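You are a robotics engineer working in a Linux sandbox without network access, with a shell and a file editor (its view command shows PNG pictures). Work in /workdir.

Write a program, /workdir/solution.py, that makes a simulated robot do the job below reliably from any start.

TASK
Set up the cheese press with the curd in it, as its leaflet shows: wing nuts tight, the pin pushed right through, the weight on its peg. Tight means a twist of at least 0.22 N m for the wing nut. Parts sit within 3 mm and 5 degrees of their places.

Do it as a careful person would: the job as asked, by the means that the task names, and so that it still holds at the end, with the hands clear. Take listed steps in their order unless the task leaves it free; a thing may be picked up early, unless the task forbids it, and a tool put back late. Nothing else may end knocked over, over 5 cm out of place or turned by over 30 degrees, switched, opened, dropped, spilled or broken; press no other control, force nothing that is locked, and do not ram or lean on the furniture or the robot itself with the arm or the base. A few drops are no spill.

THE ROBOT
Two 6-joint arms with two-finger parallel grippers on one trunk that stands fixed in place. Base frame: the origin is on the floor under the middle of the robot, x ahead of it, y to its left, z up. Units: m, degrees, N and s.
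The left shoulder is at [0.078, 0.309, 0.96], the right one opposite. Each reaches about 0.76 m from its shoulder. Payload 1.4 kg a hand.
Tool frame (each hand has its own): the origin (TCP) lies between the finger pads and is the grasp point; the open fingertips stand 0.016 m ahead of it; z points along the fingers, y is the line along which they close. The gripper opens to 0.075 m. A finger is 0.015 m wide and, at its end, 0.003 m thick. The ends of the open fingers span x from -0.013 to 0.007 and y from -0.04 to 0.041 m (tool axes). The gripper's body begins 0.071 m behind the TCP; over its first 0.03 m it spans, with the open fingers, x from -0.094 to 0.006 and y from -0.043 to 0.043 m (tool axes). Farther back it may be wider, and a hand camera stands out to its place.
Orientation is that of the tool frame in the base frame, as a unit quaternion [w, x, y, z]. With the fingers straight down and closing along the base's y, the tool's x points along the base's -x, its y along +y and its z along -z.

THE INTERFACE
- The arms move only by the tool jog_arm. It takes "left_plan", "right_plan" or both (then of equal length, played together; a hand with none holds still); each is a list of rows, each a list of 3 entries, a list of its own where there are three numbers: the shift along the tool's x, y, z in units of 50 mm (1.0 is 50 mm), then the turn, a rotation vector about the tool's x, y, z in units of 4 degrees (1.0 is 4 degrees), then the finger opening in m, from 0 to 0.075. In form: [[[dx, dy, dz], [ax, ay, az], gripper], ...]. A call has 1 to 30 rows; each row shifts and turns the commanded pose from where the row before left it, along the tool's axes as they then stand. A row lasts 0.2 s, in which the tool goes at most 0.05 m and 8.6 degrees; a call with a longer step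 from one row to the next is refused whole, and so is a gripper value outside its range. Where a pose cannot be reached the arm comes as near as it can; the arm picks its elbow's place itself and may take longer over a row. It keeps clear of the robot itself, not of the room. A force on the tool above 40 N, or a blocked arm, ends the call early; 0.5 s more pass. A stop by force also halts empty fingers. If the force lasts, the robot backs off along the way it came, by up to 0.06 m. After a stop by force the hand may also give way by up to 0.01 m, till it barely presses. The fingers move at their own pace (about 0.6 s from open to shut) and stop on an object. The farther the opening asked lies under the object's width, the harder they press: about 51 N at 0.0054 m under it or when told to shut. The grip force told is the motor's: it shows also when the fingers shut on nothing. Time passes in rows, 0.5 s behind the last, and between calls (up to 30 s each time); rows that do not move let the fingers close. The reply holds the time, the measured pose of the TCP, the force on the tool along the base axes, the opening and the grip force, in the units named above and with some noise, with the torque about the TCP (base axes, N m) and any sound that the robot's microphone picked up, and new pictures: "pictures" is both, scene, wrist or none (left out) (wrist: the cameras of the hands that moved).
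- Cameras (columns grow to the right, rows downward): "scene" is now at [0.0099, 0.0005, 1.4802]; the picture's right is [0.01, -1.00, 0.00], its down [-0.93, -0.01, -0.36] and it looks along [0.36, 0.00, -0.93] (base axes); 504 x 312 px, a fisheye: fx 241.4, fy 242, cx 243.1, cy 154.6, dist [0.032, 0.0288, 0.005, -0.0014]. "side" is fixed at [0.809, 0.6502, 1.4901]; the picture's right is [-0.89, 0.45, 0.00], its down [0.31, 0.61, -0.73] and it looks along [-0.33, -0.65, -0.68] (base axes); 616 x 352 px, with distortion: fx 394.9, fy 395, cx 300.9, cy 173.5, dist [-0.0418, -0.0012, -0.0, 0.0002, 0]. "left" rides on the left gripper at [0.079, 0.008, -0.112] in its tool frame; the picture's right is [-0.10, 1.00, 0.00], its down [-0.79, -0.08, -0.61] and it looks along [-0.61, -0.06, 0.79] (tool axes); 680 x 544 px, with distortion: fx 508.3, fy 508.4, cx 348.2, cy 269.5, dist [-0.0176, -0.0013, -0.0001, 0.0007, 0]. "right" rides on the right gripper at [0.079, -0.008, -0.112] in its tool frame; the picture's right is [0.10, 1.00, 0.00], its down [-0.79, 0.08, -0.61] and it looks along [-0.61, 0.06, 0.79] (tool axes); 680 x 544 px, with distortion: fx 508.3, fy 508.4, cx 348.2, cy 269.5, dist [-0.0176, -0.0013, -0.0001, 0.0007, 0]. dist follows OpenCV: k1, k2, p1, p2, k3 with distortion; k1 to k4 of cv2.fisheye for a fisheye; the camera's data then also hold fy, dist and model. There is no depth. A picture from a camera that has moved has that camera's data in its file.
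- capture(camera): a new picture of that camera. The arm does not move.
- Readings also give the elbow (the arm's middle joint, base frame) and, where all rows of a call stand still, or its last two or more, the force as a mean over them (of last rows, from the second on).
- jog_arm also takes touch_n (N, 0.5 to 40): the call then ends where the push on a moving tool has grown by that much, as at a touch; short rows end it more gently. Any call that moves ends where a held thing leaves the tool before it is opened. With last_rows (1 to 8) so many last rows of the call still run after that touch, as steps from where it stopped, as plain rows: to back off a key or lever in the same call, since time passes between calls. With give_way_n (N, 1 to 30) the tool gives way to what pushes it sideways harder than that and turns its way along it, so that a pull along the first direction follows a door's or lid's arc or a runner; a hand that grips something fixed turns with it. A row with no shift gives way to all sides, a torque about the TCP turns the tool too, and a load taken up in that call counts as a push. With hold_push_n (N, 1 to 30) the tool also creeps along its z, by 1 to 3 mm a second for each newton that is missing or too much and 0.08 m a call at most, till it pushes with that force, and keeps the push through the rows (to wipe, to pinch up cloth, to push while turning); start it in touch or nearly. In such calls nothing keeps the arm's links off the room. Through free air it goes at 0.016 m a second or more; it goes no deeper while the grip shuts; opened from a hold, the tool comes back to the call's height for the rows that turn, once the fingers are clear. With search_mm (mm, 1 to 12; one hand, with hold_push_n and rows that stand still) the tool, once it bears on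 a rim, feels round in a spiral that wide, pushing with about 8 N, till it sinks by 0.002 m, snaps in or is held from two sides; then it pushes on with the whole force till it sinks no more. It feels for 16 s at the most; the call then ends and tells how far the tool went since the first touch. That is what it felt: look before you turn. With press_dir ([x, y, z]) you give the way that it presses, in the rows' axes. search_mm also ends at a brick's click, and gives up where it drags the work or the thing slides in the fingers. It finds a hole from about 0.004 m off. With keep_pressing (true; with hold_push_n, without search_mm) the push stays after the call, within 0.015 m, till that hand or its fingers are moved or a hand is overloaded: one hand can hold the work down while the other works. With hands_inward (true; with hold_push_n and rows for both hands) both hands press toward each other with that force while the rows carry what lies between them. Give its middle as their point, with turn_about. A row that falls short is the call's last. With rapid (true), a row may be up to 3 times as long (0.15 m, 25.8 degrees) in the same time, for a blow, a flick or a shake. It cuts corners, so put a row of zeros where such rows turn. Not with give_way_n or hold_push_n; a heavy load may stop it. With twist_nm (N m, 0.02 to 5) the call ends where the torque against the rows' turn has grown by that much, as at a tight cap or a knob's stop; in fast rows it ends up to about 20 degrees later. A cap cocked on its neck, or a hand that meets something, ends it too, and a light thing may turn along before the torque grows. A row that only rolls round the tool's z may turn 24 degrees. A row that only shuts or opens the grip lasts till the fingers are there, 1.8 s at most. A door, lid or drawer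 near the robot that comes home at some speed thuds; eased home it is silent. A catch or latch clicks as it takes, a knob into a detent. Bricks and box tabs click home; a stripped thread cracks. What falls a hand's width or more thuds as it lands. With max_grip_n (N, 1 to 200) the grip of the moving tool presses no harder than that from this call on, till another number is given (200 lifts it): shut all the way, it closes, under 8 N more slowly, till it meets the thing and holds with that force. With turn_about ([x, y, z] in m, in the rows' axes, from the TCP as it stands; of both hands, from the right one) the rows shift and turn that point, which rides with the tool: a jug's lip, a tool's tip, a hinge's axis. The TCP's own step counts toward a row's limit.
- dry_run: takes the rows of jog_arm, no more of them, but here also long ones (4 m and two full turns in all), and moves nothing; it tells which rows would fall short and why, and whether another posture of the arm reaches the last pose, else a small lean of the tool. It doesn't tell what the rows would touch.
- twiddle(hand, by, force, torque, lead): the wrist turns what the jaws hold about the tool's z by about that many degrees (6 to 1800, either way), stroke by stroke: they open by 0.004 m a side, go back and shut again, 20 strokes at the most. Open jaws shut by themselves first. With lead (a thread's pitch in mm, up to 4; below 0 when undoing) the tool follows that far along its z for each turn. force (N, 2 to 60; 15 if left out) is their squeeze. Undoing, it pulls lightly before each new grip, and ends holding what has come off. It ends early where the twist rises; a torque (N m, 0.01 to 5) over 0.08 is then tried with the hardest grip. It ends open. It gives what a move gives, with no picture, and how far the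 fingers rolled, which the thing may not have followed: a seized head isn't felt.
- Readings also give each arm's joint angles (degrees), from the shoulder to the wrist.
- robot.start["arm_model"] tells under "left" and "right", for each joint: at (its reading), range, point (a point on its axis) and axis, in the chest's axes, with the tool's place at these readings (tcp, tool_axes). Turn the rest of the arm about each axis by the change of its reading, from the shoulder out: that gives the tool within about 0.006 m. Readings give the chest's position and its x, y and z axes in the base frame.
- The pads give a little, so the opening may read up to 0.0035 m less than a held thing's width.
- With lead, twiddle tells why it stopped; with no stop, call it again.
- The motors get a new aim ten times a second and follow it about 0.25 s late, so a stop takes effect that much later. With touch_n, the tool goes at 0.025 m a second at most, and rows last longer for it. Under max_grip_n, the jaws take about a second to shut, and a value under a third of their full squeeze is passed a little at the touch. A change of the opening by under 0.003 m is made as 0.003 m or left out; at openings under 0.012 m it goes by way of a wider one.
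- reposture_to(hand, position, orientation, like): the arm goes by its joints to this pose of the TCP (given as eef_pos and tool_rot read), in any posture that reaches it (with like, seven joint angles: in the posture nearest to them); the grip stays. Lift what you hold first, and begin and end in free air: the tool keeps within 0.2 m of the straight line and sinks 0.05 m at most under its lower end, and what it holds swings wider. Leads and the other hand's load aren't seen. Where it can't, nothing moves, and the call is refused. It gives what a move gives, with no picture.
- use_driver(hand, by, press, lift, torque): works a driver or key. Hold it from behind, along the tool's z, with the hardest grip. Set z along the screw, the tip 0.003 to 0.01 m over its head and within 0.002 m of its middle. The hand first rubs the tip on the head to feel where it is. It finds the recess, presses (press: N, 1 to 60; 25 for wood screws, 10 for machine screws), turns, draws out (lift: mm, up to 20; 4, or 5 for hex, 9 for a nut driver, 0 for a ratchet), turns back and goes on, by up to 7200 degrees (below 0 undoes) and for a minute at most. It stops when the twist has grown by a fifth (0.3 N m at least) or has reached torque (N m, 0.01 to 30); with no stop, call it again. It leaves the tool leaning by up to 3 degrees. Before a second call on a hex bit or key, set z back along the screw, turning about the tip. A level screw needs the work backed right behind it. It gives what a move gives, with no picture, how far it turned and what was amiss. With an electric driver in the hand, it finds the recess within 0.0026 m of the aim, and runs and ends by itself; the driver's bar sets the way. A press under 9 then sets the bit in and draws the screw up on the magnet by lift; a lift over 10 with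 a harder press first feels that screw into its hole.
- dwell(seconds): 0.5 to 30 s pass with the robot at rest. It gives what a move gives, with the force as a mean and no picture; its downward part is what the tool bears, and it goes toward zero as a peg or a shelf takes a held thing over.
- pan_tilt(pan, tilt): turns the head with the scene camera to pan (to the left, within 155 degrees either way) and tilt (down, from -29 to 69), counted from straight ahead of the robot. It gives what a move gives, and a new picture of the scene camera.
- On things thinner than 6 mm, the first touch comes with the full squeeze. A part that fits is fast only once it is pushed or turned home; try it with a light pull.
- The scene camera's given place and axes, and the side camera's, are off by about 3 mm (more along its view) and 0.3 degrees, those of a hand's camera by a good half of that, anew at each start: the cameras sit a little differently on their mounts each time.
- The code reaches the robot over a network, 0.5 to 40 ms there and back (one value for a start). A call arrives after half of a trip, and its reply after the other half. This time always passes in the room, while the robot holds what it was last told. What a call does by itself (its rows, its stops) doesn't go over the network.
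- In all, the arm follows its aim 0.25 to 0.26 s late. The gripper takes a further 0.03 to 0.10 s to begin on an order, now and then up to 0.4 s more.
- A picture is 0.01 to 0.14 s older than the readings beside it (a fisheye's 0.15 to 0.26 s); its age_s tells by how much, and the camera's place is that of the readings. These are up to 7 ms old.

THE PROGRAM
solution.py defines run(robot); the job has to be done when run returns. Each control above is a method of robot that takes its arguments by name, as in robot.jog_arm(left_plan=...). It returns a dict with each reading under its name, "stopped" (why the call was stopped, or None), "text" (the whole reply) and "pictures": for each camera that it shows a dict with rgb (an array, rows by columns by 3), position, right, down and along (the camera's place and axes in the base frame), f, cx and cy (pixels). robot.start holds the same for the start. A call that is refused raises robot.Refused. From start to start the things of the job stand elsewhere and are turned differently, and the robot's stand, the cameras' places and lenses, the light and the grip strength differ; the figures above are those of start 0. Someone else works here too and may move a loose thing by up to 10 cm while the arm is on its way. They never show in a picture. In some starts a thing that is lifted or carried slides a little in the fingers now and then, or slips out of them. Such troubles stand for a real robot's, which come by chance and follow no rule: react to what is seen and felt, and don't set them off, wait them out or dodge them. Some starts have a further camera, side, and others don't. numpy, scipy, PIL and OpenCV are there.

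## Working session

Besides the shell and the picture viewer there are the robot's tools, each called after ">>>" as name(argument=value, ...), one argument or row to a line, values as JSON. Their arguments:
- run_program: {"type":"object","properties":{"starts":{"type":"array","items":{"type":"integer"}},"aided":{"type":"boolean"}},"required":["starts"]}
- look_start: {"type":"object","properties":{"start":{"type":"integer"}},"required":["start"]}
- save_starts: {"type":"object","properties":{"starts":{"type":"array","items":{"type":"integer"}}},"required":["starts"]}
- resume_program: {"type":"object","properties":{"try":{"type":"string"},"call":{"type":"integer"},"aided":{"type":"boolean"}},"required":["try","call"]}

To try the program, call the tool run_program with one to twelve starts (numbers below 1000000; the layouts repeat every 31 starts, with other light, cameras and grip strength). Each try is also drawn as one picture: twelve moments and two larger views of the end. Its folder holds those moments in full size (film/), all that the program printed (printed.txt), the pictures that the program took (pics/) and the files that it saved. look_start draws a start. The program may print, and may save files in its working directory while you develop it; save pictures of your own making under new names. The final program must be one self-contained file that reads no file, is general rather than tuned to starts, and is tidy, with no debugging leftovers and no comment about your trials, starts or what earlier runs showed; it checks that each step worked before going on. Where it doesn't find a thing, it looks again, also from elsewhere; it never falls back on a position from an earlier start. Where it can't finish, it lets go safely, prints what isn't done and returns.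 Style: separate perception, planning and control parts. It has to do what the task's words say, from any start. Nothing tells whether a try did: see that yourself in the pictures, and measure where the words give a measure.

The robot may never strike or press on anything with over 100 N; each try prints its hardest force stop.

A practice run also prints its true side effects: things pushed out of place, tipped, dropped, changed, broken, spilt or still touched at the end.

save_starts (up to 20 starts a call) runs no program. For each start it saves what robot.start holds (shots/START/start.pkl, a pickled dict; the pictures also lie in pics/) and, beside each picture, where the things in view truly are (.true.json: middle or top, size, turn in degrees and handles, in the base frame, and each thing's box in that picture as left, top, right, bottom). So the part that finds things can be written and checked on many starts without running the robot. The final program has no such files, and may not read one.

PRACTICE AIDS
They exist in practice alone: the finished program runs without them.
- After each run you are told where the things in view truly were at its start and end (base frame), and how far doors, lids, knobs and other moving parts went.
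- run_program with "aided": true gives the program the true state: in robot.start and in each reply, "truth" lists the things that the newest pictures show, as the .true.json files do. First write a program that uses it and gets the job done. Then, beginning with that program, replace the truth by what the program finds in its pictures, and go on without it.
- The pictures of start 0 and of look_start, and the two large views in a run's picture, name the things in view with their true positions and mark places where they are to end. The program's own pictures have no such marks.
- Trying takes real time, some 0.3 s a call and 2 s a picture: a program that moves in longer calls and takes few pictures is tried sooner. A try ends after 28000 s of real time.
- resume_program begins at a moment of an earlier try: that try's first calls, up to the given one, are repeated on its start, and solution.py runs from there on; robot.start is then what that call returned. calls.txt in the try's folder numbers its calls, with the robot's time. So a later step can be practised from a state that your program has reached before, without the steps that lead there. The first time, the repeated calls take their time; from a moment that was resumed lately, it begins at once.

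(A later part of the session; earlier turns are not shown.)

```bash
cd /workdir && export OMP_NUM_THREADS=1 OPENBLAS_NUM_THREADS=1 && python - <<'E'
import sys; sys.path.insert(0,'dev')
from ed import *
cut('24','    def turned_over(','    def find(','''    def turned_over(self, thing):
        """Poses with much the same outline as a thing's own.

        The lever is slid to where its peg fits, too; and if it seems to lean, it may be lying on its side close by.
        """
        middle, angle = thing.shape.solids[0].corners.mean(axis=0), (90 if thing.kind == "nut" else 180) * DEG
        pose, along = thing.pose(), np.linspace(-0.04, 0.04, 33) if thing.kind == "lever" else [0]
        starts = [(pose, grid(along, [0], [0]))]
        if thing.kind == "lever" and np.abs(pose[2, 1:3]).max() < np.cos(8 * DEG):
            flat = self.laid_flat("lever", turn(align(pose[:3, 1], Z), carry(pose, middle)) @ pose)
            starts.append((flat, grid(along, [-0.01, 0, 0.01], np.linspace(-0.024, 0.024, 17))))
        for (start, slides), axis in itertools.product(starts, FLIPS.get(thing.kind, ())):
            poses = start @ turn(axis * angle, middle) @ shift(slides)
            yield poses[np.argmax(self.score(thing.shape, poses, self.sheets)[0])]

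''')
cut('52','class Raking:','def thread_left','''class Raking:
    """Shut fingers press on the far edge of a part that lies far off, and draw it nearer.

    If there is no room for that, they shift it along its length, out from behind what is in the way.
    """

    AXES = tool_axes(0, np.arange(20, 70, 5)[:, None] * DEG) @ rotation(Z * np.arange(-90, 91, 30)[:, None] * DEG)
    TIP = np.array([0.002, 0, FINGERTIP])
    HOVER, INWARD, ALONG = 0.008, 0.08, 0.13

    def __init__(self, scene, postures, thing):
        self.hand = min(HANDS, key=lambda hand: norm(scene.limbs[hand].chain.foot - thing.middle()))
        self.thing, self.foot = thing, scene.limbs[self.hand].chain.foot
        self.space = Space(scene, self.hand, postures, [], scene.things)
        self.others = Space(scene, self.hand, postures, [thing], scene.things)
        self.points = carry(thing.pose(), thing.shape.points)

    def inward(self, point):
        return (self.foot - point) * [1, 1, 0]

    def better_than(self, take):
        """Whether the part is far off, and hard to take or has got away from the fingers there."""
        middle, reach = self.thing.middle(), self.thing.shape.reach + 0.02
        failures = sum(norm(tool[:3, 3] - middle) < reach for tool in self.space.scene.failed_takes)
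        return take.cost + 40 * failures > np.interp(norm(self.inward(middle)), [0.5, 0.67], [140, 70], left=np.inf)

    def pulls(self):
        """Lines through the part along which it might be drawn: a place on each, and the whole pull."""
        spans, middle = np.ptp(self.thing.shape.bounds, axis=0), self.points.mean(axis=0)
        length = spin(self.thing.pose(), np.diag(spans)[np.argmax(spans)]) * [1, 1, 0]
        for place in middle + np.outer([-0.35, 0, 0.35], length):
            yield place, self.INWARD * unit(self.inward(place))
        if norm(length) > self.ALONG:
            yield middle, self.ALONG * unit(length) * -np.sign(length[1] * self.foot[1])

    def hook(self, place, pull):
        """Where the fingers get behind the part on a line, and as much of the pull as leaves room in front of it."""
        way = unit(pull)
        aside = np.abs((self.points - place) @ np.cross(Z, way))
        section, pulls = self.points[aside < aside.min() + 0.004], np.outer(np.linspace(0.4, 1, 6), pull)
        front = np.r_[section[np.argmax(section @ way), :2], self.points[:, 2].min() + 0.005]
        free = np.all(self.others.distance(np.linspace(front + 0.005 * way, front + pulls + 0.015 * way, 12)) > 0, 0)
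        return section[np.argmax(section @ (Z - 0.4 * way))] - 0.004 * way, [0 * X, *pulls[free]][-1]

    def best(self):
        """The take that leaves the fingers just above the part and the pull from there, or None."""
        best, least = None, np.inf
        for edge, pull in itertools.starmap(self.hook, self.pulls()):
            if pull.any():
                inward = self.inward(edge)
                axes = rotation(align(X, -unit(inward))) @ self.AXES.reshape(-1, 3, 3)
                tools = pose_of(axes, edge + Z * self.HOVER - axes @ self.TIP)
                runs = [np.stack([tools, other, shift(-0.2 * pull) @ tools], axis=1)
                        for other in (tools @ shift(-Z * BACK), shift(pull) @ tools)]
                costs = tool_costs(self.space, np.array(runs), RAKE.opening).max(axis=0)
                if (cost := costs.min() + 100 * norm(inward) - 700 * pull @ unit(inward)) < least:
                    take = Take(cost, self.hand, RAKE, inverse(self.thing.pose()) @ tools[np.argmin(costs)])
                    best, least = (take, pull), cost
        return best


''')
sub('52','''        """Poses in which the part may be put down, and what it costs that some of them are tight."""''',
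 '''        """Poses in which the part may be put down, and what it costs that some are tight or near the table's edge."""''')
sub('52','''        return np.array(poses), 16 * (1 - np.array(eases, float))
''','''        poses = np.array(poses)
        edge = carry(poses, SHAPES[self.kind].middle)[:, 0] - self.scene.table.near
        return poses, 16 * (1 - np.array(eases)) + np.interp(edge, [0.05, 0.13], [4, 0]) * (self.kind in STAGE_RESTS)
''')
sub('90','TRIES = 5','TRIES = 7')
E
cat > dev/x_lever.py <<'E'
def run(robot):
    job, label, extra = begin(robot); steps = job.steps()[:3]; Job.TRIES = 2; h, sc = job.hands, job.scene
    while job.done < len(steps) and job.attempt(*steps[job.done]):
        job.done += 1; checkpoint(f'{job.done}{steps[job.done - 1][0].split()[-1]}')
    def step():
        for n in range(3):
            t = job.find('lever', np.zeros(3)); R = Raking(sc, h.parked(), t)
            if s := R.best(): h.rake(t, *s)
        job.find('lever', np.zeros(3)); checkpoint('raked')
    say('END', job.attempt('lever', step), job.mishaps)
E
./build.sh dev/harness.py dev/x_lever.py
cat > tmp/rk.py <<'E'
import sys; sys.path.insert(0,'/workdir/dev')
from cks import *
for f in sys.argv[1:]:
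    sc,post=sc_of(f); t,=sc.all('lever'); R=Raking(sc,post,t); print(f,t.middle()/MM, 'leaflets',[p[:2,3]/MM for p in sc.table.leaflets])
    for e,p in itertools.starmap(R.hook,R.pulls()): print('   ',e/MM,p/MM)
    r=R.best()
    if r: tool=t.pose()@r[0].take; print('  best',r[0].cost,carry(r[0].take,R.TIP)/MM,r[1]/MM,'z',tool[:3,2]*10,'y',tool[:3,1]*10)
    m=Mover(sc,post,sc.all('pillar')[0]); print(m.stages(10)[1])
E
python tmp/rk.py runs/073_start183/ck_2189.0_13plunger.pkl runs/073_start183/v313.pkl runs/073_start183/v324.pkl runs/073_start184/v338.pkl runs/073_start184/v347.pkl; grep -n "def carry" -A8 src/00*
```

```text
runs/073_start183/ck_2189.0_13plunger.pkl [ 692.2 -301.2  747. ] leaflets [array([778.3, 295.2]), array([ 761.9, -350.4])]
    [ 697.6 -379.   754. ] [0. 0. 0.]
    [ 699.5 -291.3  754. ] [0. 0. 0.]
    [ 717.2 -206.9  749.8] [0. 0. 0.]
    [ 687.2 -420.1  754. ] [  2.8 130.   -0. ]
  best 49.487859264933164 [-119.    15.    16.5] [  2.8 130.   -0. ] z [ 6.3 -1.2 -7.7] y [7.5 3.7 5.6]
[0.  0.  8.8 0.  0.  0.  4.8 0.  0.  4.8 4.8 8.8 0.  8.8 0.  0. ]
runs/073_start183/v313.pkl [ 715.8 -301.6  747. ] leaflets [array([778.3, 295.2]), array([ 761.9, -350.4])]
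    [ 719.5 -379.5  754. ] [0. 0. 0.]
    [ 723.2 -291.8  754. ] [0. 0. 0.]
    [ 742.6 -207.8  749.8] [0. 0. 0.]
    [ 708.3 -420.4  754. ] [  5.4 129.9   0. ]
  best 54.08852233873843 [-119.    15.    16.5] [  5.4 129.9   0. ] z [ 6.3 -1.2 -7.7] y [-7.5  1.4 -6.4]
[0.  4.8 0.  0.  0.  0.  0.  0.  0.  4.8 0.  0. ]
runs/073_start183/v324.pkl [ 630.8 -305.4  762.8] leaflets [array([778.3, 295.2]), array([ 761.9, -350.4])]
    [ 631.8 -227.5  769.5] [0. 0. 0.]
    [ 639.6 -311.   769. ] [0. 0. 0.]
    [ 647.2 -394.4  768.6] [0. 0. 0.]
    [ 645.8 -421.5  768.4] [-12.  129.4   0. ]
  best 33.69572657879918 [117.   11.4  28.7] [-12.  129.4   0. ] z [ 5.6 -1.2 -8.2] y [2.  9.8 0. ]
[0.  0.  0.  1.6 0.  0.  8.8 0.  0.  8.8 0.  0. ]
runs/073_start184/v338.pkl [ 755.5 -279.1  744.2] leaflets [array([824.4, 193. ]), array([ 783.8, -314.2])]
    [ 756.4 -352.8  751.2] [0. 0. 0.]
    [ 763.2 -269.3  751.2] [0. 0. 0.]
    [ 786.1 -186.2  747.3] [-79.1 -12.1   0. ]
    [ 743.2 -397.5  751.1] [ 10.7 129.6   0. ]
  best 65.17781185352408 [-119.    15.    16.6] [ 10.7 129.6   0. ] z [ 7.6 -1.1 -6.4] y [ 6.4 -0.9  7.7]
[4.9 0.  0.  0.  0.  0.  0.  4.8 4.8 0.  8.8 0.  3.7 0. ]
runs/073_start184/v347.pkl [ 736.8 -280.7  747. ] leaflets [array([824.4, 193. ]), array([ 783.8, -314.2])]
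    [ 786.3 -353.2  754. ] [0. 0. 0.]
    [ 744.4 -280.8  754. ] [0. 0. 0.]
    [ 702.5 -208.4  754. ] [-79.2 -11.3   0. ]
    [ 788.2 -388.5  754. ] [-65.4 112.4  -0. ]
  best 9.932462274093005 [79.8 15.  25.7] [-79.2 -11.3   0. ] z [ 6.4  0.9 -7.7] y [-7.6 -1.1 -6.4]
[10.7  0.   0.   8.8  0.   0.   8.8  0.   0.   4.8  0.   0.   0.1  0. ]
78:def carry(pose, points):
79-    points = np.asarray(points, float)
80-    return spin(pose, points) + (pose[..., None, :3, 3] if points.ndim > 1 else pose[..., :3, 3])
81-
82-
83-def angle_between(a, b):
84-    return np.arccos(np.clip(np.sum(unit(a) * unit(b), axis=-1), -1, 1))
85-
86-
```

>>> run_program(
  starts=[183,152],
  aided=true,
)

```text
start 183: the program ran to its end; ended at 377 s after 179 calls; force stops 0; side effects: none; picture: runs/074_start183/film.png
truly, at the start (base frame, m): cheese press base middle [0.529, -0.019, 0.817], turned 150.0 degrees; whey dish middle [0.617, 0.46, 0.758], turned 126.0 degrees; cheese mould middle [0.642, 0.213, 0.776], turned -57.0 degrees; cheese curd middle [0.372, 0.384, 0.77], turned 123.0 degrees; round follower middle [0.437, 0.255, 0.763], turned 89.0 degrees; press pillar middle [0.557, 0.289, 0.796], turned -84.0 degrees; press pillar middle [0.495, 0.473, 0.786], turned -152.0 degrees; press bridge middle [0.564, -0.292, 0.78], turned -108.0 degrees; press plunger middle [0.361, 0.281, 0.779], turned 89.0 degrees; press lever middle [0.692, -0.302, 0.747], turned 89.0 degrees; pivot pin middle [0.373, -0.273, 0.758], turned 150.0 degrees; iron weight middle [0.388, -0.357, 0.764], turned -15.0 degrees; wing nut middle [0.433, -0.216, 0.759], turned 179.0 degrees; wing nut middle [0.46, -0.316, 0.759], turned -88.0 degrees; lever board middle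 [0.505, -0.332, 0.745], turned -88.0 degrees; curd board middle [0.491, 0.327, 0.753], turned -90.0 degrees
truly, at the end (base frame, m): cheese press base middle [0.39, -0.013, 0.817], turned 108.0 degrees; whey dish middle [0.617, 0.46, 0.758], turned 126.0 degrees; cheese mould middle [0.642, 0.213, 0.776], turned -57.0 degrees; cheese curd middle [0.372, 0.384, 0.77], turned 123.0 degrees; round follower middle [0.437, 0.255, 0.763], turned 89.0 degrees; press pillar middle [0.557, 0.289, 0.796], turned -84.0 degrees; press pillar middle [0.495, 0.473, 0.786], turned -152.0 degrees; press bridge middle [0.531, -0.309, 0.78], turned -106.0 degrees; press plunger middle [0.361, 0.281, 0.779], turned 89.0 degrees; press lever middle [0.674, -0.237, 0.747], turned 134.0 degrees; pivot pin middle [0.34, -0.298, 0.758], turned 153.0 degrees; iron weight middle [0.358, -0.38, 0.764], turned -12.0 degrees; wing nut middle [0.397, -0.239, 0.759], turned -179.0 degrees; wing nut middle [0.428, -0.337, 0.759], turned -85.0 degrees; lever board middle [0.473, -0.353, 0.745], turned -85.0 degrees; cheese press leaflet middle [0.854, -0.347, 0.873], turned -86.0 degrees
END True 0

start 152: the program ran to its end; ended at 392 s after 189 calls; force stops 0; side effects: none; picture: runs/074_start152/film.png
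truly, at the start (base frame, m): cheese press base middle [0.529, -0.019, 0.817], turned 150.0 degrees; whey dish middle [0.617, 0.46, 0.758], turned 126.0 degrees; cheese mould middle [0.642, 0.213, 0.776], turned -57.0 degrees; cheese curd middle [0.373, 0.384, 0.77], turned 123.0 degrees; round follower middle [0.437, 0.255, 0.763], turned 89.0 degrees; press pillar middle [0.557, 0.289, 0.796], turned -84.0 degrees; press pillar middle [0.495, 0.472, 0.786], turned -152.0 degrees; press bridge middle [0.564, -0.292, 0.78], turned -108.0 degrees; press plunger middle [0.361, 0.281, 0.779], turned 89.0 degrees; press lever middle [0.692, -0.302, 0.747], turned 89.0 degrees; pivot pin middle [0.373, -0.273, 0.758], turned 150.0 degrees; iron weight middle [0.388, -0.357, 0.764], turned -15.0 degrees; wing nut middle [0.433, -0.216, 0.759], turned 179.0 degrees; wing nut middle [0.46, -0.316, 0.759], turned -88.0 degrees; curd board middle [0.491, 0.327, 0.753], turned -90.0 degrees; lever board middle [0.505, -0.332, 0.745], turned -88.0 degrees
truly, at the end (base frame, m): cheese press base middle [0.4, -0.026, 0.817], turned 108.0 degrees; whey dish middle [0.617, 0.46, 0.758], turned 126.0 degrees; cheese mould middle [0.642, 0.213, 0.776], turned -57.0 degrees; cheese curd middle [0.373, 0.384, 0.77], turned 123.0 degrees; round follower middle [0.437, 0.255, 0.763], turned 89.0 degrees; press pillar middle [0.557, 0.289, 0.796], turned -84.0 degrees; press pillar middle [0.495, 0.472, 0.786], turned -152.0 degrees; press bridge middle [0.563, -0.294, 0.78], turned -108.0 degrees; press plunger middle [0.361, 0.281, 0.779], turned 89.0 degrees; press lever middle [0.661, -0.175, 0.747], turned 142.0 degrees; pivot pin middle [0.372, -0.275, 0.758], turned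 150.0 degrees; iron weight middle [0.387, -0.358, 0.764], turned -15.0 degrees; wing nut middle [0.432, -0.217, 0.759], turned 179.0 degrees; wing nut middle [0.459, -0.317, 0.759], turned -88.0 degrees; lever board middle [0.504, -0.334, 0.745], turned -88.0 degrees; curd board middle [0.491, 0.327, 0.753], turned -90.0 degrees
END True 0
```

```bash
cd /workdir; for s in 183 152; do sed -n '/CK 3reach/,$p' runs/074_start$s/log.txt | grep -v "stroke" | cut -c1-170; echo; done
```

```text
225 == CK 3reach call 99 cpu 55
229     anchor right moved [ 0.2 -0.5  1.3] lag [ 0.2  0.8 -1.4] [ 0.2  0.5 -0.6]
232   v13 catch lever 0.84 moved [ 3.9  1.5 -2.9]
232 inspect lever True at [ 696.3 -297.8  747.8] yaw 88.9 tilt 89.2
232 rake lever right cost 50.2 at [-119.    15.    16.6] way [  2.4 130.    0. ] q [ -5.5  68.2  57.7  20.   92.9 -85.9] tilt 35
239   v14 catch lever 0.74 moved [-2.2 -4.4 -0.4]
241   v15 catch lever 0.74 moved [0.8 0.1 0.1]
244   v16 catch lever 0.61 moved [-0.1  0.1 -0.1]
246   v17 catch lever 0.59 moved [ 0.2 -0.4  0. ]
249   v18 catch lever 0.69 moved [-1.2  0.4 -0.1]
252   v19 catch lever 0.56 moved [-0.3 -0.2 -0.5]
256   v20 catch lever 0.65 moved [1.3 0.  0.5]
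259   v21 catch lever 0.51 moved [-0.2 -0.1  0. ]
259   reach True miss [ 0.3 -1.  -0.3]
261     haul miss [-1.4  0.3  2.6] tip [ 688.3 -419.3  755. ]
268     haul miss [ -0.2 -18.1   1.3] tip [ 691.8 -308.4  753.8]
282   v22 catch lever 0.85 moved [ 2.9  4.2 -2.2]
282 inspect lever True at [ 698.5 -237.3  747.6] yaw 89.1 tilt 89.6
282 rake lever right cost 16.9 at [96.9 11.8 41.9] way [-77.9 -18.2   0. ] q [ 9.4 71.4 62.8 -8.4 86.6 57.8] tilt 55
289   v23 catch lever 0.88 moved [-2.6 -1.4 -0.2]
292   v24 catch lever 0.86 moved [-0.6 -0.4 -0.6]
294   v25 catch lever 0.86 moved [0.9 0.5 0.4]
296   v26 catch lever 0.77 moved [-1.4 -0.5 -0.8]
301   v27 catch lever 0.70 moved [-9.2 -7.1 -0.4]
304   v28 catch lever 0.89 moved [-0.9  5.  -0.5]
306   v29 catch lever 0.87 moved [-1.9 -0.2  0.4]
306   reach False miss [  4.2  -0.5 -26. ]
316   v30 catch lever 0.79 moved [ 4.7  0.8 -2.1]
316 inspect lever True at [ 683.4 -240.2  749.9] yaw 95.8 tilt 89.4
316 rake lever right cost 12.3 at [93.6  9.  42. ] way [-77.8 -18.5   0. ] q [ 18.7  69.   60.1  11.7  93.  -86. ] tilt 40
325   v31 catch lever 0.76 moved [-1.4  0.9 -2.3]
327   v32 catch lever 0.75 moved [ 0.3 -1.4 -0.3]
330   v33 catch lever 0.73 moved [-0.3  0.4 -0. ]
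332   v34 catch lever 0.61 moved [ 0.5  0.2 -0.7]
337   v35 catch lever 0.75 moved [ 0.  -2.2  0.8]
340   v36 catch lever 0.74 moved [0.4 0.9 0.1]
350     settle [-1.6 -1.2 -0.9]
350   v37 catch lever 0.65 moved [ 0.2 -0.1 -0.8]
350   reach True miss [ 1.   1.6 -0.7]
352     haul miss [ 0.9 -0.   4.1] tip [ 690.2 -145.   747.3]
356     haul miss [13.1  9.2  3.6] tip [ 625.1 -153.8  747.3]
368     anchor right moved [ 2.7 -0.6  1.3] lag [-0.7  1.5 -2.4] [-0.6  0.9 -1. ]
373   v38 catch board 0.75 moved [-34.6 -15.9   0. ]
373 inspect lever True at [ 673.9 -237.4  747. ] yaw 133.5 tilt 90.0
377 == CK raked call 179 cpu 76
377 END True 0

217 == CK 3reach call 97 cpu 57
225 inspect lever True at [ 698.1 -301.1  747. ] yaw 88.9 tilt 90.0
225 rake lever right cost 50.1 at [-119.    15.    16.5] way [  2.4 130.   -0. ] q [ -5.9  67.2  58.1  20.3  92.9 -86.1] tilt 35
233   v12 catch lever 0.67 moved [ 0.4 -1.   0.3]
235   v13 catch lever 0.65 moved [-0.7 -0.4  0.1]
238   v14 catch lever 0.60 moved [ 0.1  0.6 -0.2]
241   v15 catch lever 0.58 moved [-0.3  0.2 -0.2]
246   v16 catch lever 0.71 moved [ 0.  -0.4  0.6]
248   v17 catch lever 0.58 moved [ 0.2 -0.1 -0.4]
251   v18 catch lever 0.65 moved [-0.2 -0.1  0. ]
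254   v19 catch lever 0.50 moved [ 1.2  0.5 -0. ]
259   v20 catch lever 0.67 moved [-2.3 -0.4  0.1]
262   v21 catch lever 0.50 moved [ 0.5  0.3 -0.1]
262   reach True miss [ 1.2 -1.  -2. ]
264     haul miss [-2.7  0.3  0.2] tip [ 689.  -419.8  754. ]
270     haul miss [ -2.7 -15.1  -1.6] tip [ 691.4 -305.8  752.2]
282     anchor right moved [3.7 0.1 1.4] lag [-0.2 -1.   1.6] [-0.2 -0.9  1.3]
286 inspect lever True at [ 700.6 -193.4  747. ] yaw 89.4 tilt 90.0
286 rake lever right cost 16.4 at [97.2 11.9 41.8] way [-76.6 -23.2   0. ] q [13.  73.2 57.5 -5.  86.7 57.8] tilt 55
290   v22 catch lever 0.86 moved [-2.  -3.7 -2.5]
294   v23 catch lever 0.86 moved [-0.1  0.9 -0.3]
296   v24 catch lever 0.85 moved [-0. -0. -0.]
298   v25 catch lever 0.78 moved [-0.1  0.2 -0.1]
303   v26 catch lever 0.86 moved [-4.7  3.3 -0.5]
306   v27 catch lever 0.85 moved [-0.3  0.  -0.1]
308   v28 catch lever 0.82 moved [-1.6 -0.1  0.6]
313   v29 catch lever 0.87 moved [-3.6  3.6 -0.8]
315   v30 catch lever 0.83 moved [-2.1  0.3 -0.2]
318   v31 catch lever 0.84 moved [-0.1  0.2  0.1]
320   v32 catch lever 0.80 moved [-2.1 -0.2  0.5]
320   reach True miss [-0.6  1.2  0.6]
322     haul miss [-1.4 -0.4 -0.6] tip [692.7 -90.4 746. ]
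326     haul miss [ 0.4  4.3 -1. ] tip [ 617.9 -108.8  745.7]
340   v33 catch lever 0.47 moved [-0.1  0.4  0. ]
340 inspect lever True at [ 659.  -184.3  759. ] yaw -38.4 tilt 0.0
340 rake lever right cost 2.4 at [-63.1  10.3  30. ] way [-76.6 -23.1   0. ] q [ 19.   59.5  63.8  27.3  91.2 -27.7] tilt 30
348   v34 catch lever 0.58 moved [1.7 2.2 6.8]
352   v35 catch lever 0.56 moved [ 1.3  0.3 -0.1]
356   v36 catch lever 0.57 moved [-0.4  1.1 -0.1]
359   v37 catch lever 0.62 moved [ -7.4 -12.2  -5.3]
365   v38 catch lever 0.71 moved [-1.1 -0.3 -0.6]
368   v39 catch lever 0.65 moved [-0.  -0.6 -1.5]
368   reach True miss [-0.4 -0.2 -1.3]
371     haul miss [ -7.4  -2.9 -10.6] tip [ 602.  -149.7  752.7]
375     haul miss [-15.3  -2.4 -20. ] tip [ 517.  -172.3  743.1]
389 inspect lever True at [ 666.1 -174.5  747. ] yaw 141.9 tilt 90.0
392 == CK raked call 189 cpu 87
392 END True 0
```

```bash
cd /workdir && export OMP_NUM_THREADS=1 OPENBLAS_NUM_THREADS=1 && python - <<'E'
import sys; sys.path.insert(0,'dev')
from ed import *
sub('24','''        The lever is slid to where its peg fits, too; and if it seems to lean, it may be lying on its side close by.
''','''        The lever is slid to where its peg fits, too; and it may be lying on its side, a little farther off or lower.
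''')
sub('24','''        if thing.kind == "lever" and np.abs(pose[2, 1:3]).max() < np.cos(8 * DEG):
''','''        if thing.kind == "lever":
''')
cut('52','    def hook(','    def best(self):\n        """The take that leaves','''    def hook(self, place, pull):
        """Where the fingers get behind the part on a line, and as much of the pull as leaves room in front of it.

        The part swings: the farther from the line, the less it follows.
        """
        way, pulls = unit(pull), np.outer(np.linspace(0.3, 1, 8), pull)
        aside = np.abs((self.points - place) @ np.cross(Z, way))
        section, shares = self.points[aside < aside.min() + 0.004], 1 - aside / self.thing.shape.reach
        low = np.minimum(self.points, [1, 1, self.points[:, 2].min() + 0.005])
        moved = (low + shares[:, None] * (pulls[:, None] + 0.015 * way))[:, (shares > 0.1) & (low[:, 2] == low.max(axis=0)[2])]
        free = np.logical_and.accumulate(self.others.distance(moved).min(axis=1) > 0)
        return section[np.argmax(section @ (Z - 0.4 * way))] - 0.007 * way, [0 * X, *pulls[free]][-1]

''')
sub('52','''        low = np.minimum(self.points, [1, 1, self.points[:, 2].min() + 0.005])
        moved = (low + shares[:, None] * (pulls[:, None] + 0.015 * way))[:, (shares > 0.1) & (low[:, 2] == low.max(axis=0)[2])]
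        free = np.logical_and.accumulate(self.others.distance(moved).min(axis=1) > 0)
''','''        outline = self.points * [1, 1, 0] + Z * (self.points[:, 2].min() + 0.005)
        moved = outline + shares[:, None] * (pulls[:, None] + 0.015 * way)
        free = np.logical_and.accumulate(self.others.distance(moved[:, shares > 0.1]).min(axis=1) > 0)
''')
E
./build.sh dev/harness.py dev/x_run.py
python tmp/rk.py runs/073_start183/ck_2189.0_13plunger.pkl runs/074_start183/v022.pkl runs/074_start152/v022.pkl runs/074_start183/ck*raked.pkl runs/073_start184/v338.pkl runs/073_start184/v347.pkl & python tmp/loc.py runs/073_start183/v302.pkl runs/073_start183/v323.pkl runs/074_start152/v033.pkl $(for f in $(grep -l "" runs/073_start1*/log.txt runs/070*/log.txt); do grep -B1 "inspect lever True" $f | grep -o "v[0-9]* catch lever" | head -2 | while read v r; do p=$(dirname $f)/v$(printf %03d ${v#v}).pkl; [ -f $p ] && echo $p; done; done) > tmp/loc.txt; wait; cat tmp/loc.txt; grep -n "def align" -A8 src/00*
```

```text
runs/073_start183/ck_2189.0_13plunger.pkl [ 692.2 -301.2  747. ] leaflets [array([778.3, 295.2]), array([ 761.9, -350.4])]
    [ 700.5 -379.4  754. ] [0. 0. 0.]
    [ 702.5 -291.3  754. ] [0. 0. 0.]
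    [ 720.2 -206.5  749.8] [0. 0. 0.]
    [ 687.1 -423.1  754. ] [  2.8 130.   -0. ]
  best 49.12363348902364 [-122.    15.    16.5] [  2.8 130.   -0. ] z [ 6.3 -1.2 -7.7] y [7.5 3.6 5.6]
[0.  0.  8.8 0.  0.  0.  4.8 0.  0.  4.8 4.8 8.8 0.  8.8 0.  0. ]
runs/074_start183/v022.pkl [ 698.5 -237.3  747.6] leaflets [array([775.9, 296. ]), array([ 761.2, -347.4])]
    [ 707.2 -314.8  754.6] [0. 0. 0.]
    [ 708.5 -226.7  754.6] [0. 0. 0.]
    [ 725.7 -140.1  751.7] [0. 0. 0.]
    [ 694.  -359.3  754.5] [  2. 130.   0.]
  best 57.99193892456307 [-122.    15.    16.6] [  2. 130.   0.] z [ 5.7 -0.5 -8.2] y [-8.2  0.8 -5.7]
[ 0.   0.   0.   0.   0.  10.4  0.   0.   8.8  0.   8.8  0.   0. ]
runs/074_start152/v022.pkl [ 698.7 -197.1  744.5] leaflets [array([797.3, 291.2]), array([ 778.1, -365.2])]
    [ 707.4 -270.2  751.8] [0. 0. 0.]
    [ 708.8 -186.   751.4] [0. 0. 0.]
    [726.1 -99.5 747.9] [-23.   -6.8   0. ]
    [ 686.7 -318.9  752. ] [  2.3 130.   -0. ]
  best 56.70969142232086 [98.  11.9 44.6] [-23.   -6.8   0. ] z [ 7.3  2.2 -6.4] y [6.2 1.9 7.7]
[0.  4.8 0.  0.  0.  8.8 0.  4.8 0.  0.  0.  8.8 0.  0. ]
runs/074_start183/ck_376.8_raked.pkl [ 673.9 -237.4  747. ] leaflets [array([775.9, 296. ]), array([ 761.2, -347.4])]
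    [ 744.5 -300.   754. ] [0. 0. 0.]
    [ 687.2 -239.   754. ] [0. 0. 0.]
    [ 629.7 -177.8  754. ] [0. 0. 0.]
    [ 750.8 -332.7  754. ] [0. 0. 0.]
[4.8 0.  0.  0.  0.  0.  0.  4.8 0.  4.8 8.8 8.8 1.3 0.  8.8 0. ]
runs/073_start184/v338.pkl [ 755.5 -279.1  744.2] leaflets [array([824.4, 193. ]), array([ 783.8, -314.2])]
    [ 759.4 -353.   751.2] [0. 0. 0.]
    [ 766.2 -269.2  751.2] [0. 0. 0.]
    [ 789.  -185.7  747.3] [-47.4  -7.3   0. ]
    [ 742.9 -400.5  751.1] [0. 0. 0.]
  best 64.82803275142498 [95.8 10.8 44.9] [-47.4  -7.3   0. ] z [ 9.   1.4 -4.2] y [4.2 0.7 9.1]
[4.9 0.  0.  0.  0.  0.  0.  4.8 4.8 0.  8.8 0.  3.7 0. ]
runs/073_start184/v347.pkl [ 736.8 -280.7  747. ] leaflets [array([824.4, 193. ]), array([ 783.8, -314.2])]
    [ 789.3 -353.4  754. ] [0. 0. 0.]
    [ 747.4 -280.7  754. ] [0. 0. 0.]
    [ 705.5 -208.   754. ] [0. 0. 0.]
    [ 789.7 -391.1  754. ] [0. 0. 0.]
[10.7  0.   0.   8.8  0.   0.   8.8  0.   0.   4.8  0.   0.   0.1  0. ]
73_start183/v302.pkl 2 [ 703.9 -299.1  757.6] yaw 88.9 tilt 25.4 fit 0.63 -> [ 714.2 -301.7  747. ] yaw 88.0 tilt 90.0 fit 0.79 r 0.79 2.1s
73_start183/v323.pkl 2 [ 646.7 -301.8  760.8] yaw -87.3 tilt 40.3 fit 0.39 -> [ 649.1 -306.4  763.9] yaw -87.0 tilt 43.0 fit 0.46 r 0.57 3.0s
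74_start152/v033.pkl 2 [ 659.  -184.3  759. ] yaw -38.4 tilt 0.0 fit 0.47 -> [ 659.6 -185.9  761.2] yaw 141.0 tilt 2.8 fit 0.44 r 0.62 5.3s
73_start183/v302.pkl 2 [ 703.9 -299.1  757.6] yaw 88.9 tilt 25.4 fit 0.63 -> [ 714.2 -301.7  747. ] yaw 88.0 tilt 90.0 fit 0.79 r 0.79 2.1s
73_start183/v308.pkl 2 [ 701.9 -301.4  760. ] yaw 88.4 tilt 41.0 fit 0.65 -> [ 713.7 -300.8  748.4] yaw 88.6 tilt 89.2 fit 0.87 r 0.87 2.2s
73_start184/v347.pkl 2 [ 736.8 -280.7  747. ] yaw 120.2 tilt 90.0 fit 0.78 -> [ 735.4 -280.4  749.8] yaw 119.5 tilt 89.5 fit 0.84 r 0.89 2.0s
87:def align(a, b):
88-    """The least rotation vector that turns direction a into direction b."""
89-    return unit(np.cross(a, b)) * angle_between(a, b)[..., None]
90-
91-
92-def between(first, last, shares):
93-    """Poses on the straight way from one to another."""
94-    shares = np.asarray(shares)[:, None]
95-    turns = rotation(shares * rotation_vector(last @ inverse(first)))grep: runs/070*/log.txt: No such file or directory
```

```bash
cd /workdir && export OMP_NUM_THREADS=1 OPENBLAS_NUM_THREADS=1 && python - <<'E'
import sys; sys.path.insert(0,'dev')
from ed import *
sub('52','1 - aside / self.thing.shape.reach','1 - aside / 0.07')
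E
./build.sh dev/harness.py dev/x_run.py; sed -i '/Mover/d' tmp/rk.py
python tmp/rk.py runs/074_start183/v022.pkl runs/074_start152/v022.pkl runs/074_start183/ck*raked.pkl runs/073_start184/v338.pkl runs/073_start184/v347.pkl &
cat > tmp/loc2.py <<'E'
import sys; sys.path.insert(0,'/workdir/dev')
from cks import *
f0=Search.fitted
def g(self,kind,pose,spread):
    t,f=f0(self,kind,pose,spread); p=t.pose()
    print('   from',carry(pose,t.shape.middle)/MM,f'tilt {angle_between(pose[:3,2], Z)/DEG:.0f} ->',t.middle()/MM,f'yaw {np.arctan2(p[1,0],p[0,0])/DEG:.0f} tilt {angle_between(p[:3,2], Z)/DEG:.0f} y {p[2,1]:.0f} fit {f:.2f} rough {self.rough_fit(kind,p):.2f} lik {self.likelihood(kind,p):.2f}'); return t,f
Search.fitted=g
for f in sys.argv[1:]:
    sc,views,free,seen,_=undump(f); print(f); sc.locate(free[-1],views,0.04)
E
python tmp/loc2.py runs/073_start183/v323.pkl runs/074_start152/v033.pkl > tmp/loc.txt; wait; cat tmp/loc.txt; python dev/hv.py 074_start152 33:150
```

```text
runs/074_start183/v022.pkl [ 698.5 -237.3  747.6] leaflets [array([775.9, 296. ]), array([ 761.2, -347.4])]
    [ 707.2 -314.8  754.6] [0. 0. 0.]
    [ 708.5 -226.7  754.6] [0. 0. 0.]
    [ 725.7 -140.1  751.7] [-23.4  -5.5   0. ]
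    [ 694.  -359.3  754.5] [  2. 130.   0.]
  best 55.07083934232206 [97.7 11.8 44.8] [-23.4  -5.5   0. ] z [ 7.4  1.8 -6.4] y [6.3 1.5 7.7]
runs/074_start152/v022.pkl [ 698.7 -197.1  744.5] leaflets [array([797.3, 291.2]), array([ 778.1, -365.2])]
    [ 707.4 -270.2  751.8] [0. 0. 0.]
    [ 708.8 -186.   751.4] [0. 0. 0.]
    [726.1 -99.5 747.9] [-76.7 -22.8   0. ]
    [ 686.7 -318.9  752. ] [  2.3 130.   -0. ]
  best 16.987727027006947 [98.  11.9 44.6] [-76.7 -22.8   0. ] z [ 7.8  2.4 -5.7] y [3.3 6.2 7.1]
runs/074_start183/ck_376.8_raked.pkl [ 673.9 -237.4  747. ] leaflets [array([775.9, 296. ]), array([ 761.2, -347.4])]
    [ 744.5 -300.   754. ] [-56.   -0.3   0. ]
    [ 687.2 -239.   754. ] [0. 0. 0.]
    [ 629.7 -177.8  754. ] [0. 0. 0.]
    [ 750.8 -332.7  754. ] [-26.9  28.3   0. ]
  best 31.87299095702864 [-94.   15.   27.1] [-56.   -0.3   0. ] z [ 7.7 -0.  -6.4] y [ 6.4 -0.   7.7]
runs/073_start184/v338.pkl [ 755.5 -279.1  744.2] leaflets [array([824.4, 193. ]), array([ 783.8, -314.2])]
    [ 759.4 -353.   751.2] [0. 0. 0.]
    [ 766.2 -269.2  751.2] [0. 0. 0.]
    [ 789.  -185.7  747.3] [-79.1 -12.1   0. ]
    [ 742.9 -400.5  751.1] [0. 0. 0.]
runs/073_start184/v347.pkl [ 736.8 -280.7  747. ] leaflets [array([824.4, 193. ]), array([ 783.8, -314.2])]
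    [ 789.3 -353.4  754. ] [-23.9   1.7   0. ]
    [ 747.4 -280.7  754. ] [0. 0. 0.]
    [ 705.5 -208.   754. ] [-23.8  -3.4   0. ]
    [ 789.7 -391.1  754. ] [0. 0. 0.]
  best 49.43259354385417 [78.7 15.  28.5] [-23.8  -3.4   0. ] z [ 6.4  0.9 -7.7] y [-7.6 -1.1 -6.4]
runs/073_start183/v323.pkl
   from [ 646.7 -301.8  760.8] tilt 40 -> [ 640.7 -294.8  767. ] yaw -87 tilt 40 y 1 fit 0.51 rough 0.55 lik 0.99
   from [ 646.7 -301.8  768.4] tilt 45 -> [ 645.  -301.   768.4] yaw -88 tilt 45 y 1 fit 0.13 rough 0.05 lik 0.76
   from [ 638.8 -306.9  769.6] tilt 43 -> [ 640.6 -309.3  768.2] yaw -87 tilt 39 y 1 fit 0.57 rough 0.68 lik 0.99
   from [ 638.8 -306.9  768.4] tilt 45 -> [ 638.9 -304.4  768.4] yaw -87 tilt 45 y 1 fit 0.42 rough 0.53 lik 0.97
   from [ 643.9 -304.9  765.1] tilt 42 -> [ 641.4 -302.8  766.9] yaw 93 tilt 40 y -1 fit 0.52 rough 0.59 lik 0.99
   from [ 643.9 -304.9  768.4] tilt 45 -> [ 641.3 -301.4  768.4] yaw 93 tilt 45 y -1 fit 0.29 rough 0.41 lik 0.76
   from [ 640.9 -304.3  767.4] tilt 44 -> [ 641.4 -304.6  767. ] yaw 93 tilt 40 y -1 fit 0.52 rough 0.60 lik 0.99
   from [ 640.9 -304.3  768.4] tilt 45 -> [ 639.6 -302.1  768.4] yaw 92 tilt 45 y -1 fit 0.40 rough 0.51 lik 0.97
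   from [ 664.8 -305.   750.1] tilt 94 -> [ 667.7 -306.1  748.4] yaw 96 tilt 89 y 1 fit 0.39 rough 0.64 lik 0.88
   from [ 664.8 -305.   747. ] tilt 90 -> [ 664.9 -305.4  747. ] yaw 96 tilt 90 y 1 fit 0.47 rough 0.67 lik 0.88
   from [ 640.6 -309.3  768.2] tilt 39 -> [ 641.  -309.1  767.9] yaw -87 tilt 39 y 1 fit 0.57 rough 0.68 lik 0.99
   from [ 640.6 -309.3  768.4] tilt 45 -> [ 639.9 -309.2  768.4] yaw -86 tilt 45 y 1 fit 0.48 rough 0.62 lik 0.97
   from [ 650.3 -299.1  755.6] tilt 141 -> [ 650.2 -297.5  755.5] yaw -87 tilt 141 y -1 fit 0.40 rough 0.42 lik 0.71
   from [ 650.3 -299.1  747. ] tilt 90 -> [ 649.3 -298.9  747. ] yaw -89 tilt 90 y -1 fit -0.08 rough -0.47 lik 0.69
   from [ 650.3 -299.1  755.6] tilt 141 -> [ 650.7 -297.4  755.2] yaw 93 tilt 141 y 1 fit 0.40 rough 0.43 lik 0.71
   from [ 650.3 -299.1  747. ] tilt 90 -> [ 649.4 -299.1  747. ] yaw 91 tilt 90 y 1 fit -0.08 rough -0.44 lik 0.69
   from [ 639.3 -281.8  767.5] tilt 39 -> [ 638.4 -279.1  768.3] yaw 93 tilt 39 y -1 fit 0.53 rough 0.59 lik 0.99
   from [ 639.3 -281.8  768.4] tilt 45 -> [ 638.4 -280.4  768.4] yaw 94 tilt 45 y -1 fit 0.45 rough 0.59 lik 0.97
   from [ 649.6 -306.5  747. ] tilt 90 -> [ 650.5 -305.8  746.7] yaw -88 tilt 99 y 1 fit 0.20 rough 0.14 lik 0.67
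   from [ 649.6 -306.5  747. ] tilt 90 -> [ 650.  -306.2  747. ] yaw -88 tilt 90 y 1 fit 0.19 rough 0.13 lik 0.69
   from [ 671.6 -305.7  747. ] tilt 90 -> [ 671.8 -304.9  748.1] yaw -88 tilt 85 y -1 fit 0.22 rough 0.26 lik 0.88
   from [ 671.6 -305.7  747. ] tilt 90 -> [ 671.6 -305.7  747. ] yaw -88 tilt 90 y -1 fit 0.17 rough 0.18 lik 0.69
   from [ 665.4 -300.9  747. ] tilt 90 -> [ 667.1 -303.8  747.9] yaw 92 tilt 83 y 1 fit 0.22 rough 0.17 lik 0.69
   from [ 665.4 -300.9  747. ] tilt 90 -> [ 665.6 -304.5  747. ] yaw 92 tilt 90 y 1 fit 0.25 rough 0.31 lik 0.69
   from [ 649.6 -306.5  747. ] tilt 90 -> [ 650.3 -305.8  746.7] yaw 93 tilt 98 y -1 fit 0.22 rough 0.15 lik 0.66
   from [ 649.6 -306.5  747. ] tilt 90 -> [ 649.3 -306.4  747. ] yaw 93 tilt 90 y -1 fit 0.22 rough 0.13 lik 0.69
runs/074_start152/v033.pkl
   from [ 659.  -184.3  759. ] tilt 0 -> [ 658.6 -185.7  760.9] yaw -39 tilt 1 y -0 fit 0.59 rough 0.87 lik 1.00
   from [ 659.  -184.3  759. ] tilt 0 -> [ 659.2 -184.7  759. ] yaw -38 tilt 0 y -0 fit 0.57 rough 0.86 lik 1.00
   from [ 662.4 -184.1  758.5] tilt 15 -> [ 660.3 -184.6  760.2] yaw -37 tilt 12 y -0 fit 0.54 rough 0.86 lik 1.00
   from [ 662.4 -184.1  759. ] tilt 0 -> [ 659.2 -184.7  759. ] yaw -38 tilt 0 y -0 fit 0.57 rough 0.86 lik 1.00
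   from [ 661.8 -180.3  758.6] tilt 64 -> [ 662.7 -181.6  757.9] yaw -39 tilt 65 y -1 fit 0.57 rough 0.81 lik 0.89
   from [ 661.8 -180.3  758.4] tilt 45 -> [ 664.  -179.1  758.4] yaw -38 tilt 45 y -1 fit 0.52 rough 0.80 lik 0.97
   from [ 655.8 -183.9  761.2] tilt 2 -> [ 656.  -183.5  760.9] yaw -39 tilt 1 y -0 fit 0.57 rough 0.82 lik 1.00
   from [ 655.8 -183.9  759. ] tilt 0 -> [ 657. -183.  759.] yaw -38 tilt 0 y 0 fit 0.53 rough 0.82 lik 1.00
   from [ 663.  -178.7  754.1] tilt 76 -> [ 664.3 -178.1  752.3] yaw -38 tilt 78 y -1 fit 0.48 rough 0.75 lik 0.88
   from [ 663.  -178.7  747. ] tilt 90 -> [ 664.6 -179.8  747. ] yaw -39 tilt 90 y -1 fit 0.40 rough 0.52 lik 0.88
   from [ 658.6 -185.7  760.9] tilt 1 -> [ 657.7 -185.1  761.1] yaw -39 tilt 1 y -0 fit 0.59 rough 0.87 lik 1.00
   from [ 658.6 -185.7  759. ] tilt 0 -> [ 659.2 -184.7  759. ] yaw -38 tilt 0 y -0 fit 0.57 rough 0.86 lik 1.00
   from [ 658.9 -186.   744.9] tilt 179 -> [ 659.2 -186.1  745. ] yaw -39 tilt 178 y -0 fit 0.26 rough 0.31 lik 0.50
   from [ 658.9 -186.   747. ] tilt 90 -> [ 656.7 -187.2  747. ] yaw -38 tilt 90 y 1 fit 0.50 rough 0.56 lik 0.88
   from [ 658.9 -186.   744.9] tilt 179 -> [ 659.4 -186.6  745.1] yaw 141 tilt 179 y -0 fit 0.22 rough 0.26 lik 0.42
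   from [ 658.9 -186.   747. ] tilt 90 -> [ 656.7 -187.2  747. ] yaw 142 tilt 90 y -1 fit 0.47 rough 0.46 lik 0.88
   from [ 660.6 -187.3  760.9] tilt 1 -> [ 659.4 -186.4  761.2] yaw 141 tilt 1 y 0 fit 0.62 rough 0.98 lik 1.00
   from [ 660.6 -187.3  759. ] tilt 0 -> [ 659.5 -185.   759. ] yaw 142 tilt 0 y -0 fit 0.55 rough 0.86 lik 1.00
   from [ 649.7 -192.6  757. ] tilt 90 -> [ 650.1 -192.3  755.9] yaw -39 tilt 89 y 1 fit 0.53 rough 0.62 lik 0.83
   from [ 649.7 -192.6  747. ] tilt 90 -> [ 650.4 -191.5  747. ] yaw -40 tilt 90 y 1 fit 0.26 rough 0.31 lik 0.88
   from [ 660.1 -180.4  757. ] tilt 90 -> [ 660.2 -179.8  755.7] yaw -39 tilt 91 y -1 fit 0.56 rough 0.73 lik 0.82
   from [ 660.1 -180.4  747. ] tilt 90 -> [ 661.4 -180.3  747. ] yaw -40 tilt 90 y -1 fit 0.26 rough 0.31 lik 0.88
   from [ 664.  -175.8  747. ] tilt 90 -> [ 663.8 -177.5  750.2] yaw 139 tilt 88 y 1 fit 0.49 rough 0.84 lik 0.88
   from [ 664.  -175.8  747. ] tilt 90 -> [ 666.  -175.2  747. ] yaw 141 tilt 90 y 1 fit 0.54 rough 0.85 lik 0.88
   from [ 644.  -191.7  757. ] tilt 90 -> [ 647.  -190.3  756.2] yaw 141 tilt 87 y -1 fit 0.46 rough 0.46 lik 0.81
   from [ 644.  -191.7  747. ] tilt 90 -> [ 646.2 -191.4  747. ] yaw 141 tilt 90 y -1 fit 0.17 rough 0.03 lik 0.88
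```

View /workdir/tmp/a.png

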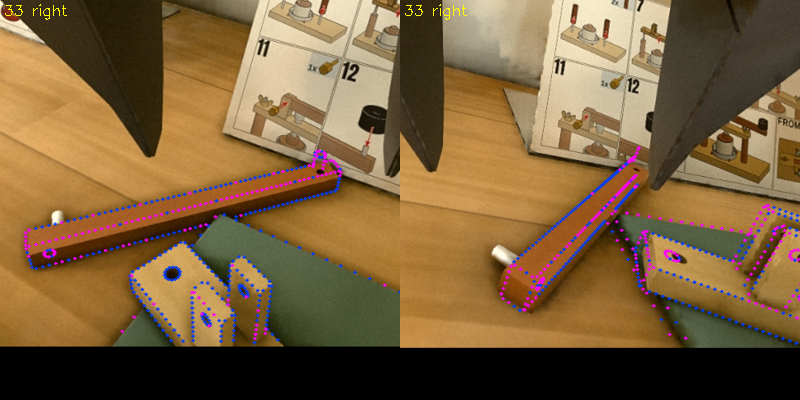

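```bash
cd /workdir && export OMP_NUM_THREADS=1 OPENBLAS_NUM_THREADS=1 && python - <<'E'
import sys; sys.path.insert(0,'dev')
from ed import *
sub('80','''        """Looks for a thing within a radius of where it was."""
        return any(self.scene.locate(thing, views, radius) > least
                   for views, least in zip(self.looks(thing, radius), (0.55, 0.4)))
''','''        """Looks for a thing within a radius of where it was; the lever fits fairly well even if it is rolled wrong."""
        return any(self.scene.locate(thing, views, radius) > least
                   for views, least in zip(self.looks(thing, radius), (0.68 if thing.kind == "lever" else 0.55, 0.4)))
''')
sub('52','''        """Where the fingers get behind the part on a line, and as much of the pull as leaves room in front of it.
''','''        """The part's upper rear edge on a line, and as much of the pull as leaves room in front of the part.
''')
sub('52',''' - 0.007 * way, [0 * X''',''', [0 * X''')
sub('52','''    HOVER, INWARD, ALONG = 0.008, 0.08, 0.13
''','''    HOVER, BEHIND, INWARD, ALONG = 0.008, (0.007, 0.003), 0.08, 0.13
''')
sub('52','''                tools = pose_of(axes, edge + Z * self.HOVER - axes @ self.TIP)
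''','''                places = edge + Z * self.HOVER - np.outer(self.BEHIND, unit(pull))
                tools = np.vstack([pose_of(axes, place - axes @ self.TIP) for place in places])
''')
sub('52','''RAKE.opening).max(axis=0)
''','''RAKE.opening).max(axis=0) + np.repeat([0, 9], len(axes))
''')
E
./build.sh dev/harness.py dev/x_run.py; awk 'length>120{print FILENAME": "FNR}' src/*
python tmp/rk.py runs/073_start183/ck_2189.0_13plunger.pkl runs/074_start152/v022.pkl  runs/073_start184/v338.pkl | grep best &
cat > tmp/pr.py <<'E'
import sys; sys.path.insert(0,'/workdir/dev')
from cks import *
import inspect
print(inspect.getsource(Hands.twist_pin) if False else '')
sc,post=sc_of(glob.glob('runs/074_start152/ck*raked.pkl')[0])
import time; t0=time.time()
goal = goal_of(seat_of('lever'), sc.all('base')[0].pose() @ seat_of('bridge').pose)
t,=sc.all('lever'); take,g=Mover(sc,post,t).plan(goal); print(take.hand,take.cost,PINCHES['lever'].index(take.pinch),time.time()-t0)
E
timeout 100 python tmp/pr.py; wait; sed -n 1,60p dev/dry.py; find runs/072* runs/073* -name 'v[0-9]*.pkl' ! -path '*start18[34]*' -delete
```

```text
  best 49.97534818470683 [-122.    15.    16.5] [  2.8 130.   -0. ] z [ 6.3 -1.2 -7.7] y [7.4 3.7 5.6]
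  best 16.28804229530732 [98.  11.9 44.6] [-76.7 -22.8   0. ] z [ 7.8  2.4 -5.7] y [3.3 6.2 7.1]
  best 46.00743655452375 [94.9 10.8 41. ] [-79.1 -12.1   0. ] z [ 9.   1.4 -4.2] y [-4.2 -0.7 -9.1]
"""dry run without perception: dry.py [-v] START|ckpath ...  (runs /workdir/solution.py's run on the kinematic fake)"""
import sys, os, runpy, pickle, traceback; sys.path[:0] = ['/workdir/dev', '/workdir/tmp']
import numpy as np, fake
def dry(arg, verbose):
    G = {'__name__': 'sol'}; exec(compile(open(os.environ.get('SOL', '/workdir/solution.py')).read(), 'solution.py', 'exec'), G); S = G['_S']
    s = int(arg.split('_start')[1].split('/')[0]) if '/' in arg else int(arg)
    robot = fake.Fake(s % 31); DEG = G['DEG']
    class V:
        def __init__(v, cam, post): v.camera, v.postures = cam, post
        def pose(v): return v.camera.pose(v.postures)
    G['Rig'].look = lambda r, h: V(r.arms[h].limb.camera, r.postures())
    G['Scene'].follow = lambda *a, **k: None; G['matches_of'] = lambda *a: []; G['Scene'].review = lambda *a: None; G['Scene'].catch = G['Scene'].fit = lambda *a: 1; G['Scene'].locate = lambda *a: True; S['last'] = ''
    G['Docking'].low_side = lambda d: np.zeros(3); G['Rig'].scrub = lambda *a: None; G['BURDEN'].update(dict.fromkeys(G['BURDEN'], 0)); ex = G['Arm'].exerting; G['Arm'].exerting = lambda a, q, f, *r: np.linalg.solve(a.chain.screws(q), np.r_[f * 0.001, 0, 0, 0]) * (np.linalg.norm(f) < 4)
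    G['checkpoint'] = lambda label, **k: G['say']('== CK', label) if verbose else None
    if not verbose:
        G['say'] = lambda *a: print(*[str(x)[:170] for x in a]) if any(w in str(a) for w in os.environ.get('SHOW', '!!,NO VIEW,stage,level').split(',')) else None
    lifts = [24, 12, 0]; disc = G['Scene'].discover; G['Scene'].tint = lambda *a: 1
    G['Scene'].discover = lambda sc, t, g, v: disc(sc, t, g[[int(lifts.pop(0) / 1.5) * 4]], v) if t.kind == 'pin' and lifts else t.kind in ('nut', 'pin', 'weight') and disc(sc, t, G['shift']([0, 0.004 * (t.kind == 'weight' and swings.pop()), 0]) @ g, v); swings = [0] * 9 + [1]
    reach = G['Hands'].reach_for
    def reach_for(h, arm, t, take): robot.width = take.pinch.width - 0.001; return reach(h, arm, t, take)
    G['Hands'].reach_for = reach_for
    def begin(_):
        S['robot'] = robot
        if '/' in arg:
            job, label, extra = G['undump'](arg); fresh = G['seats']()
            for a, b in zip(fresh, job.seats): a.thing, a.tried = b.thing, getattr(b, 'tried', False)
            job.seats = fresh; job.scene.__dict__.setdefault("failed_takes", [])
            for h, a in job.rig.arms.items():
                if not hasattr(a, 'friction'): a.friction, a.play = G['Friction'](), np.zeros(6)
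                robot.T[h], robot.q[h] = a.command_pose.copy(), a.posture.read.copy()
            robot.r.update(job.rig.reading)
        else:
            import sv
            _, sc, _ = sv.found(s); job, label, extra = G['Job'](robot), 'survey', {}; job.done = 1
            job.scene.table.__dict__.update(near=sc.table.near, left=sc.table.left, right=sc.table.right, leaflets=sc.table.leaflets)
            S['job'] = job; job.scene.unseen_height = 0.16; job.hands.park(); job.scene.unseen_height = 0
            job.scene.things = [G['Thing'](t.kind, t.pose(), G['FREE']) for t in sc.things]
        S['job'] = job
        return job, label, extra
    rec = G['Job'].recover
    def recover(job):
        os.makedirs(f'/workdir/tmp/j/base_start{s}', exist_ok=True)
        if job.mishaps == 1: G['dump']((job, 'fail', {}), f'/workdir/tmp/j/base_start{s}/fail.pkl')
        rec(job)
    G['Job'].recover = recover
    G['begin'] = begin; t0 = os.times()[0]
    try: G['run'](robot)
    except Exception: print(traceback.format_exc()[-600:]); sys.exit()
    print(f'--- {s}: t {robot.r["t"]:.0f} cpu {os.times()[0]-t0:.0f} done {sum(bool(x.thing) for x in S["job"].seats)}', flush=True)
if __name__ == '__main__':
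    os.chdir('/workdir/tmp')
    for a in sys.argv[1:]:
        if a != '-v': dry(a, '-v' in sys.argv)
```

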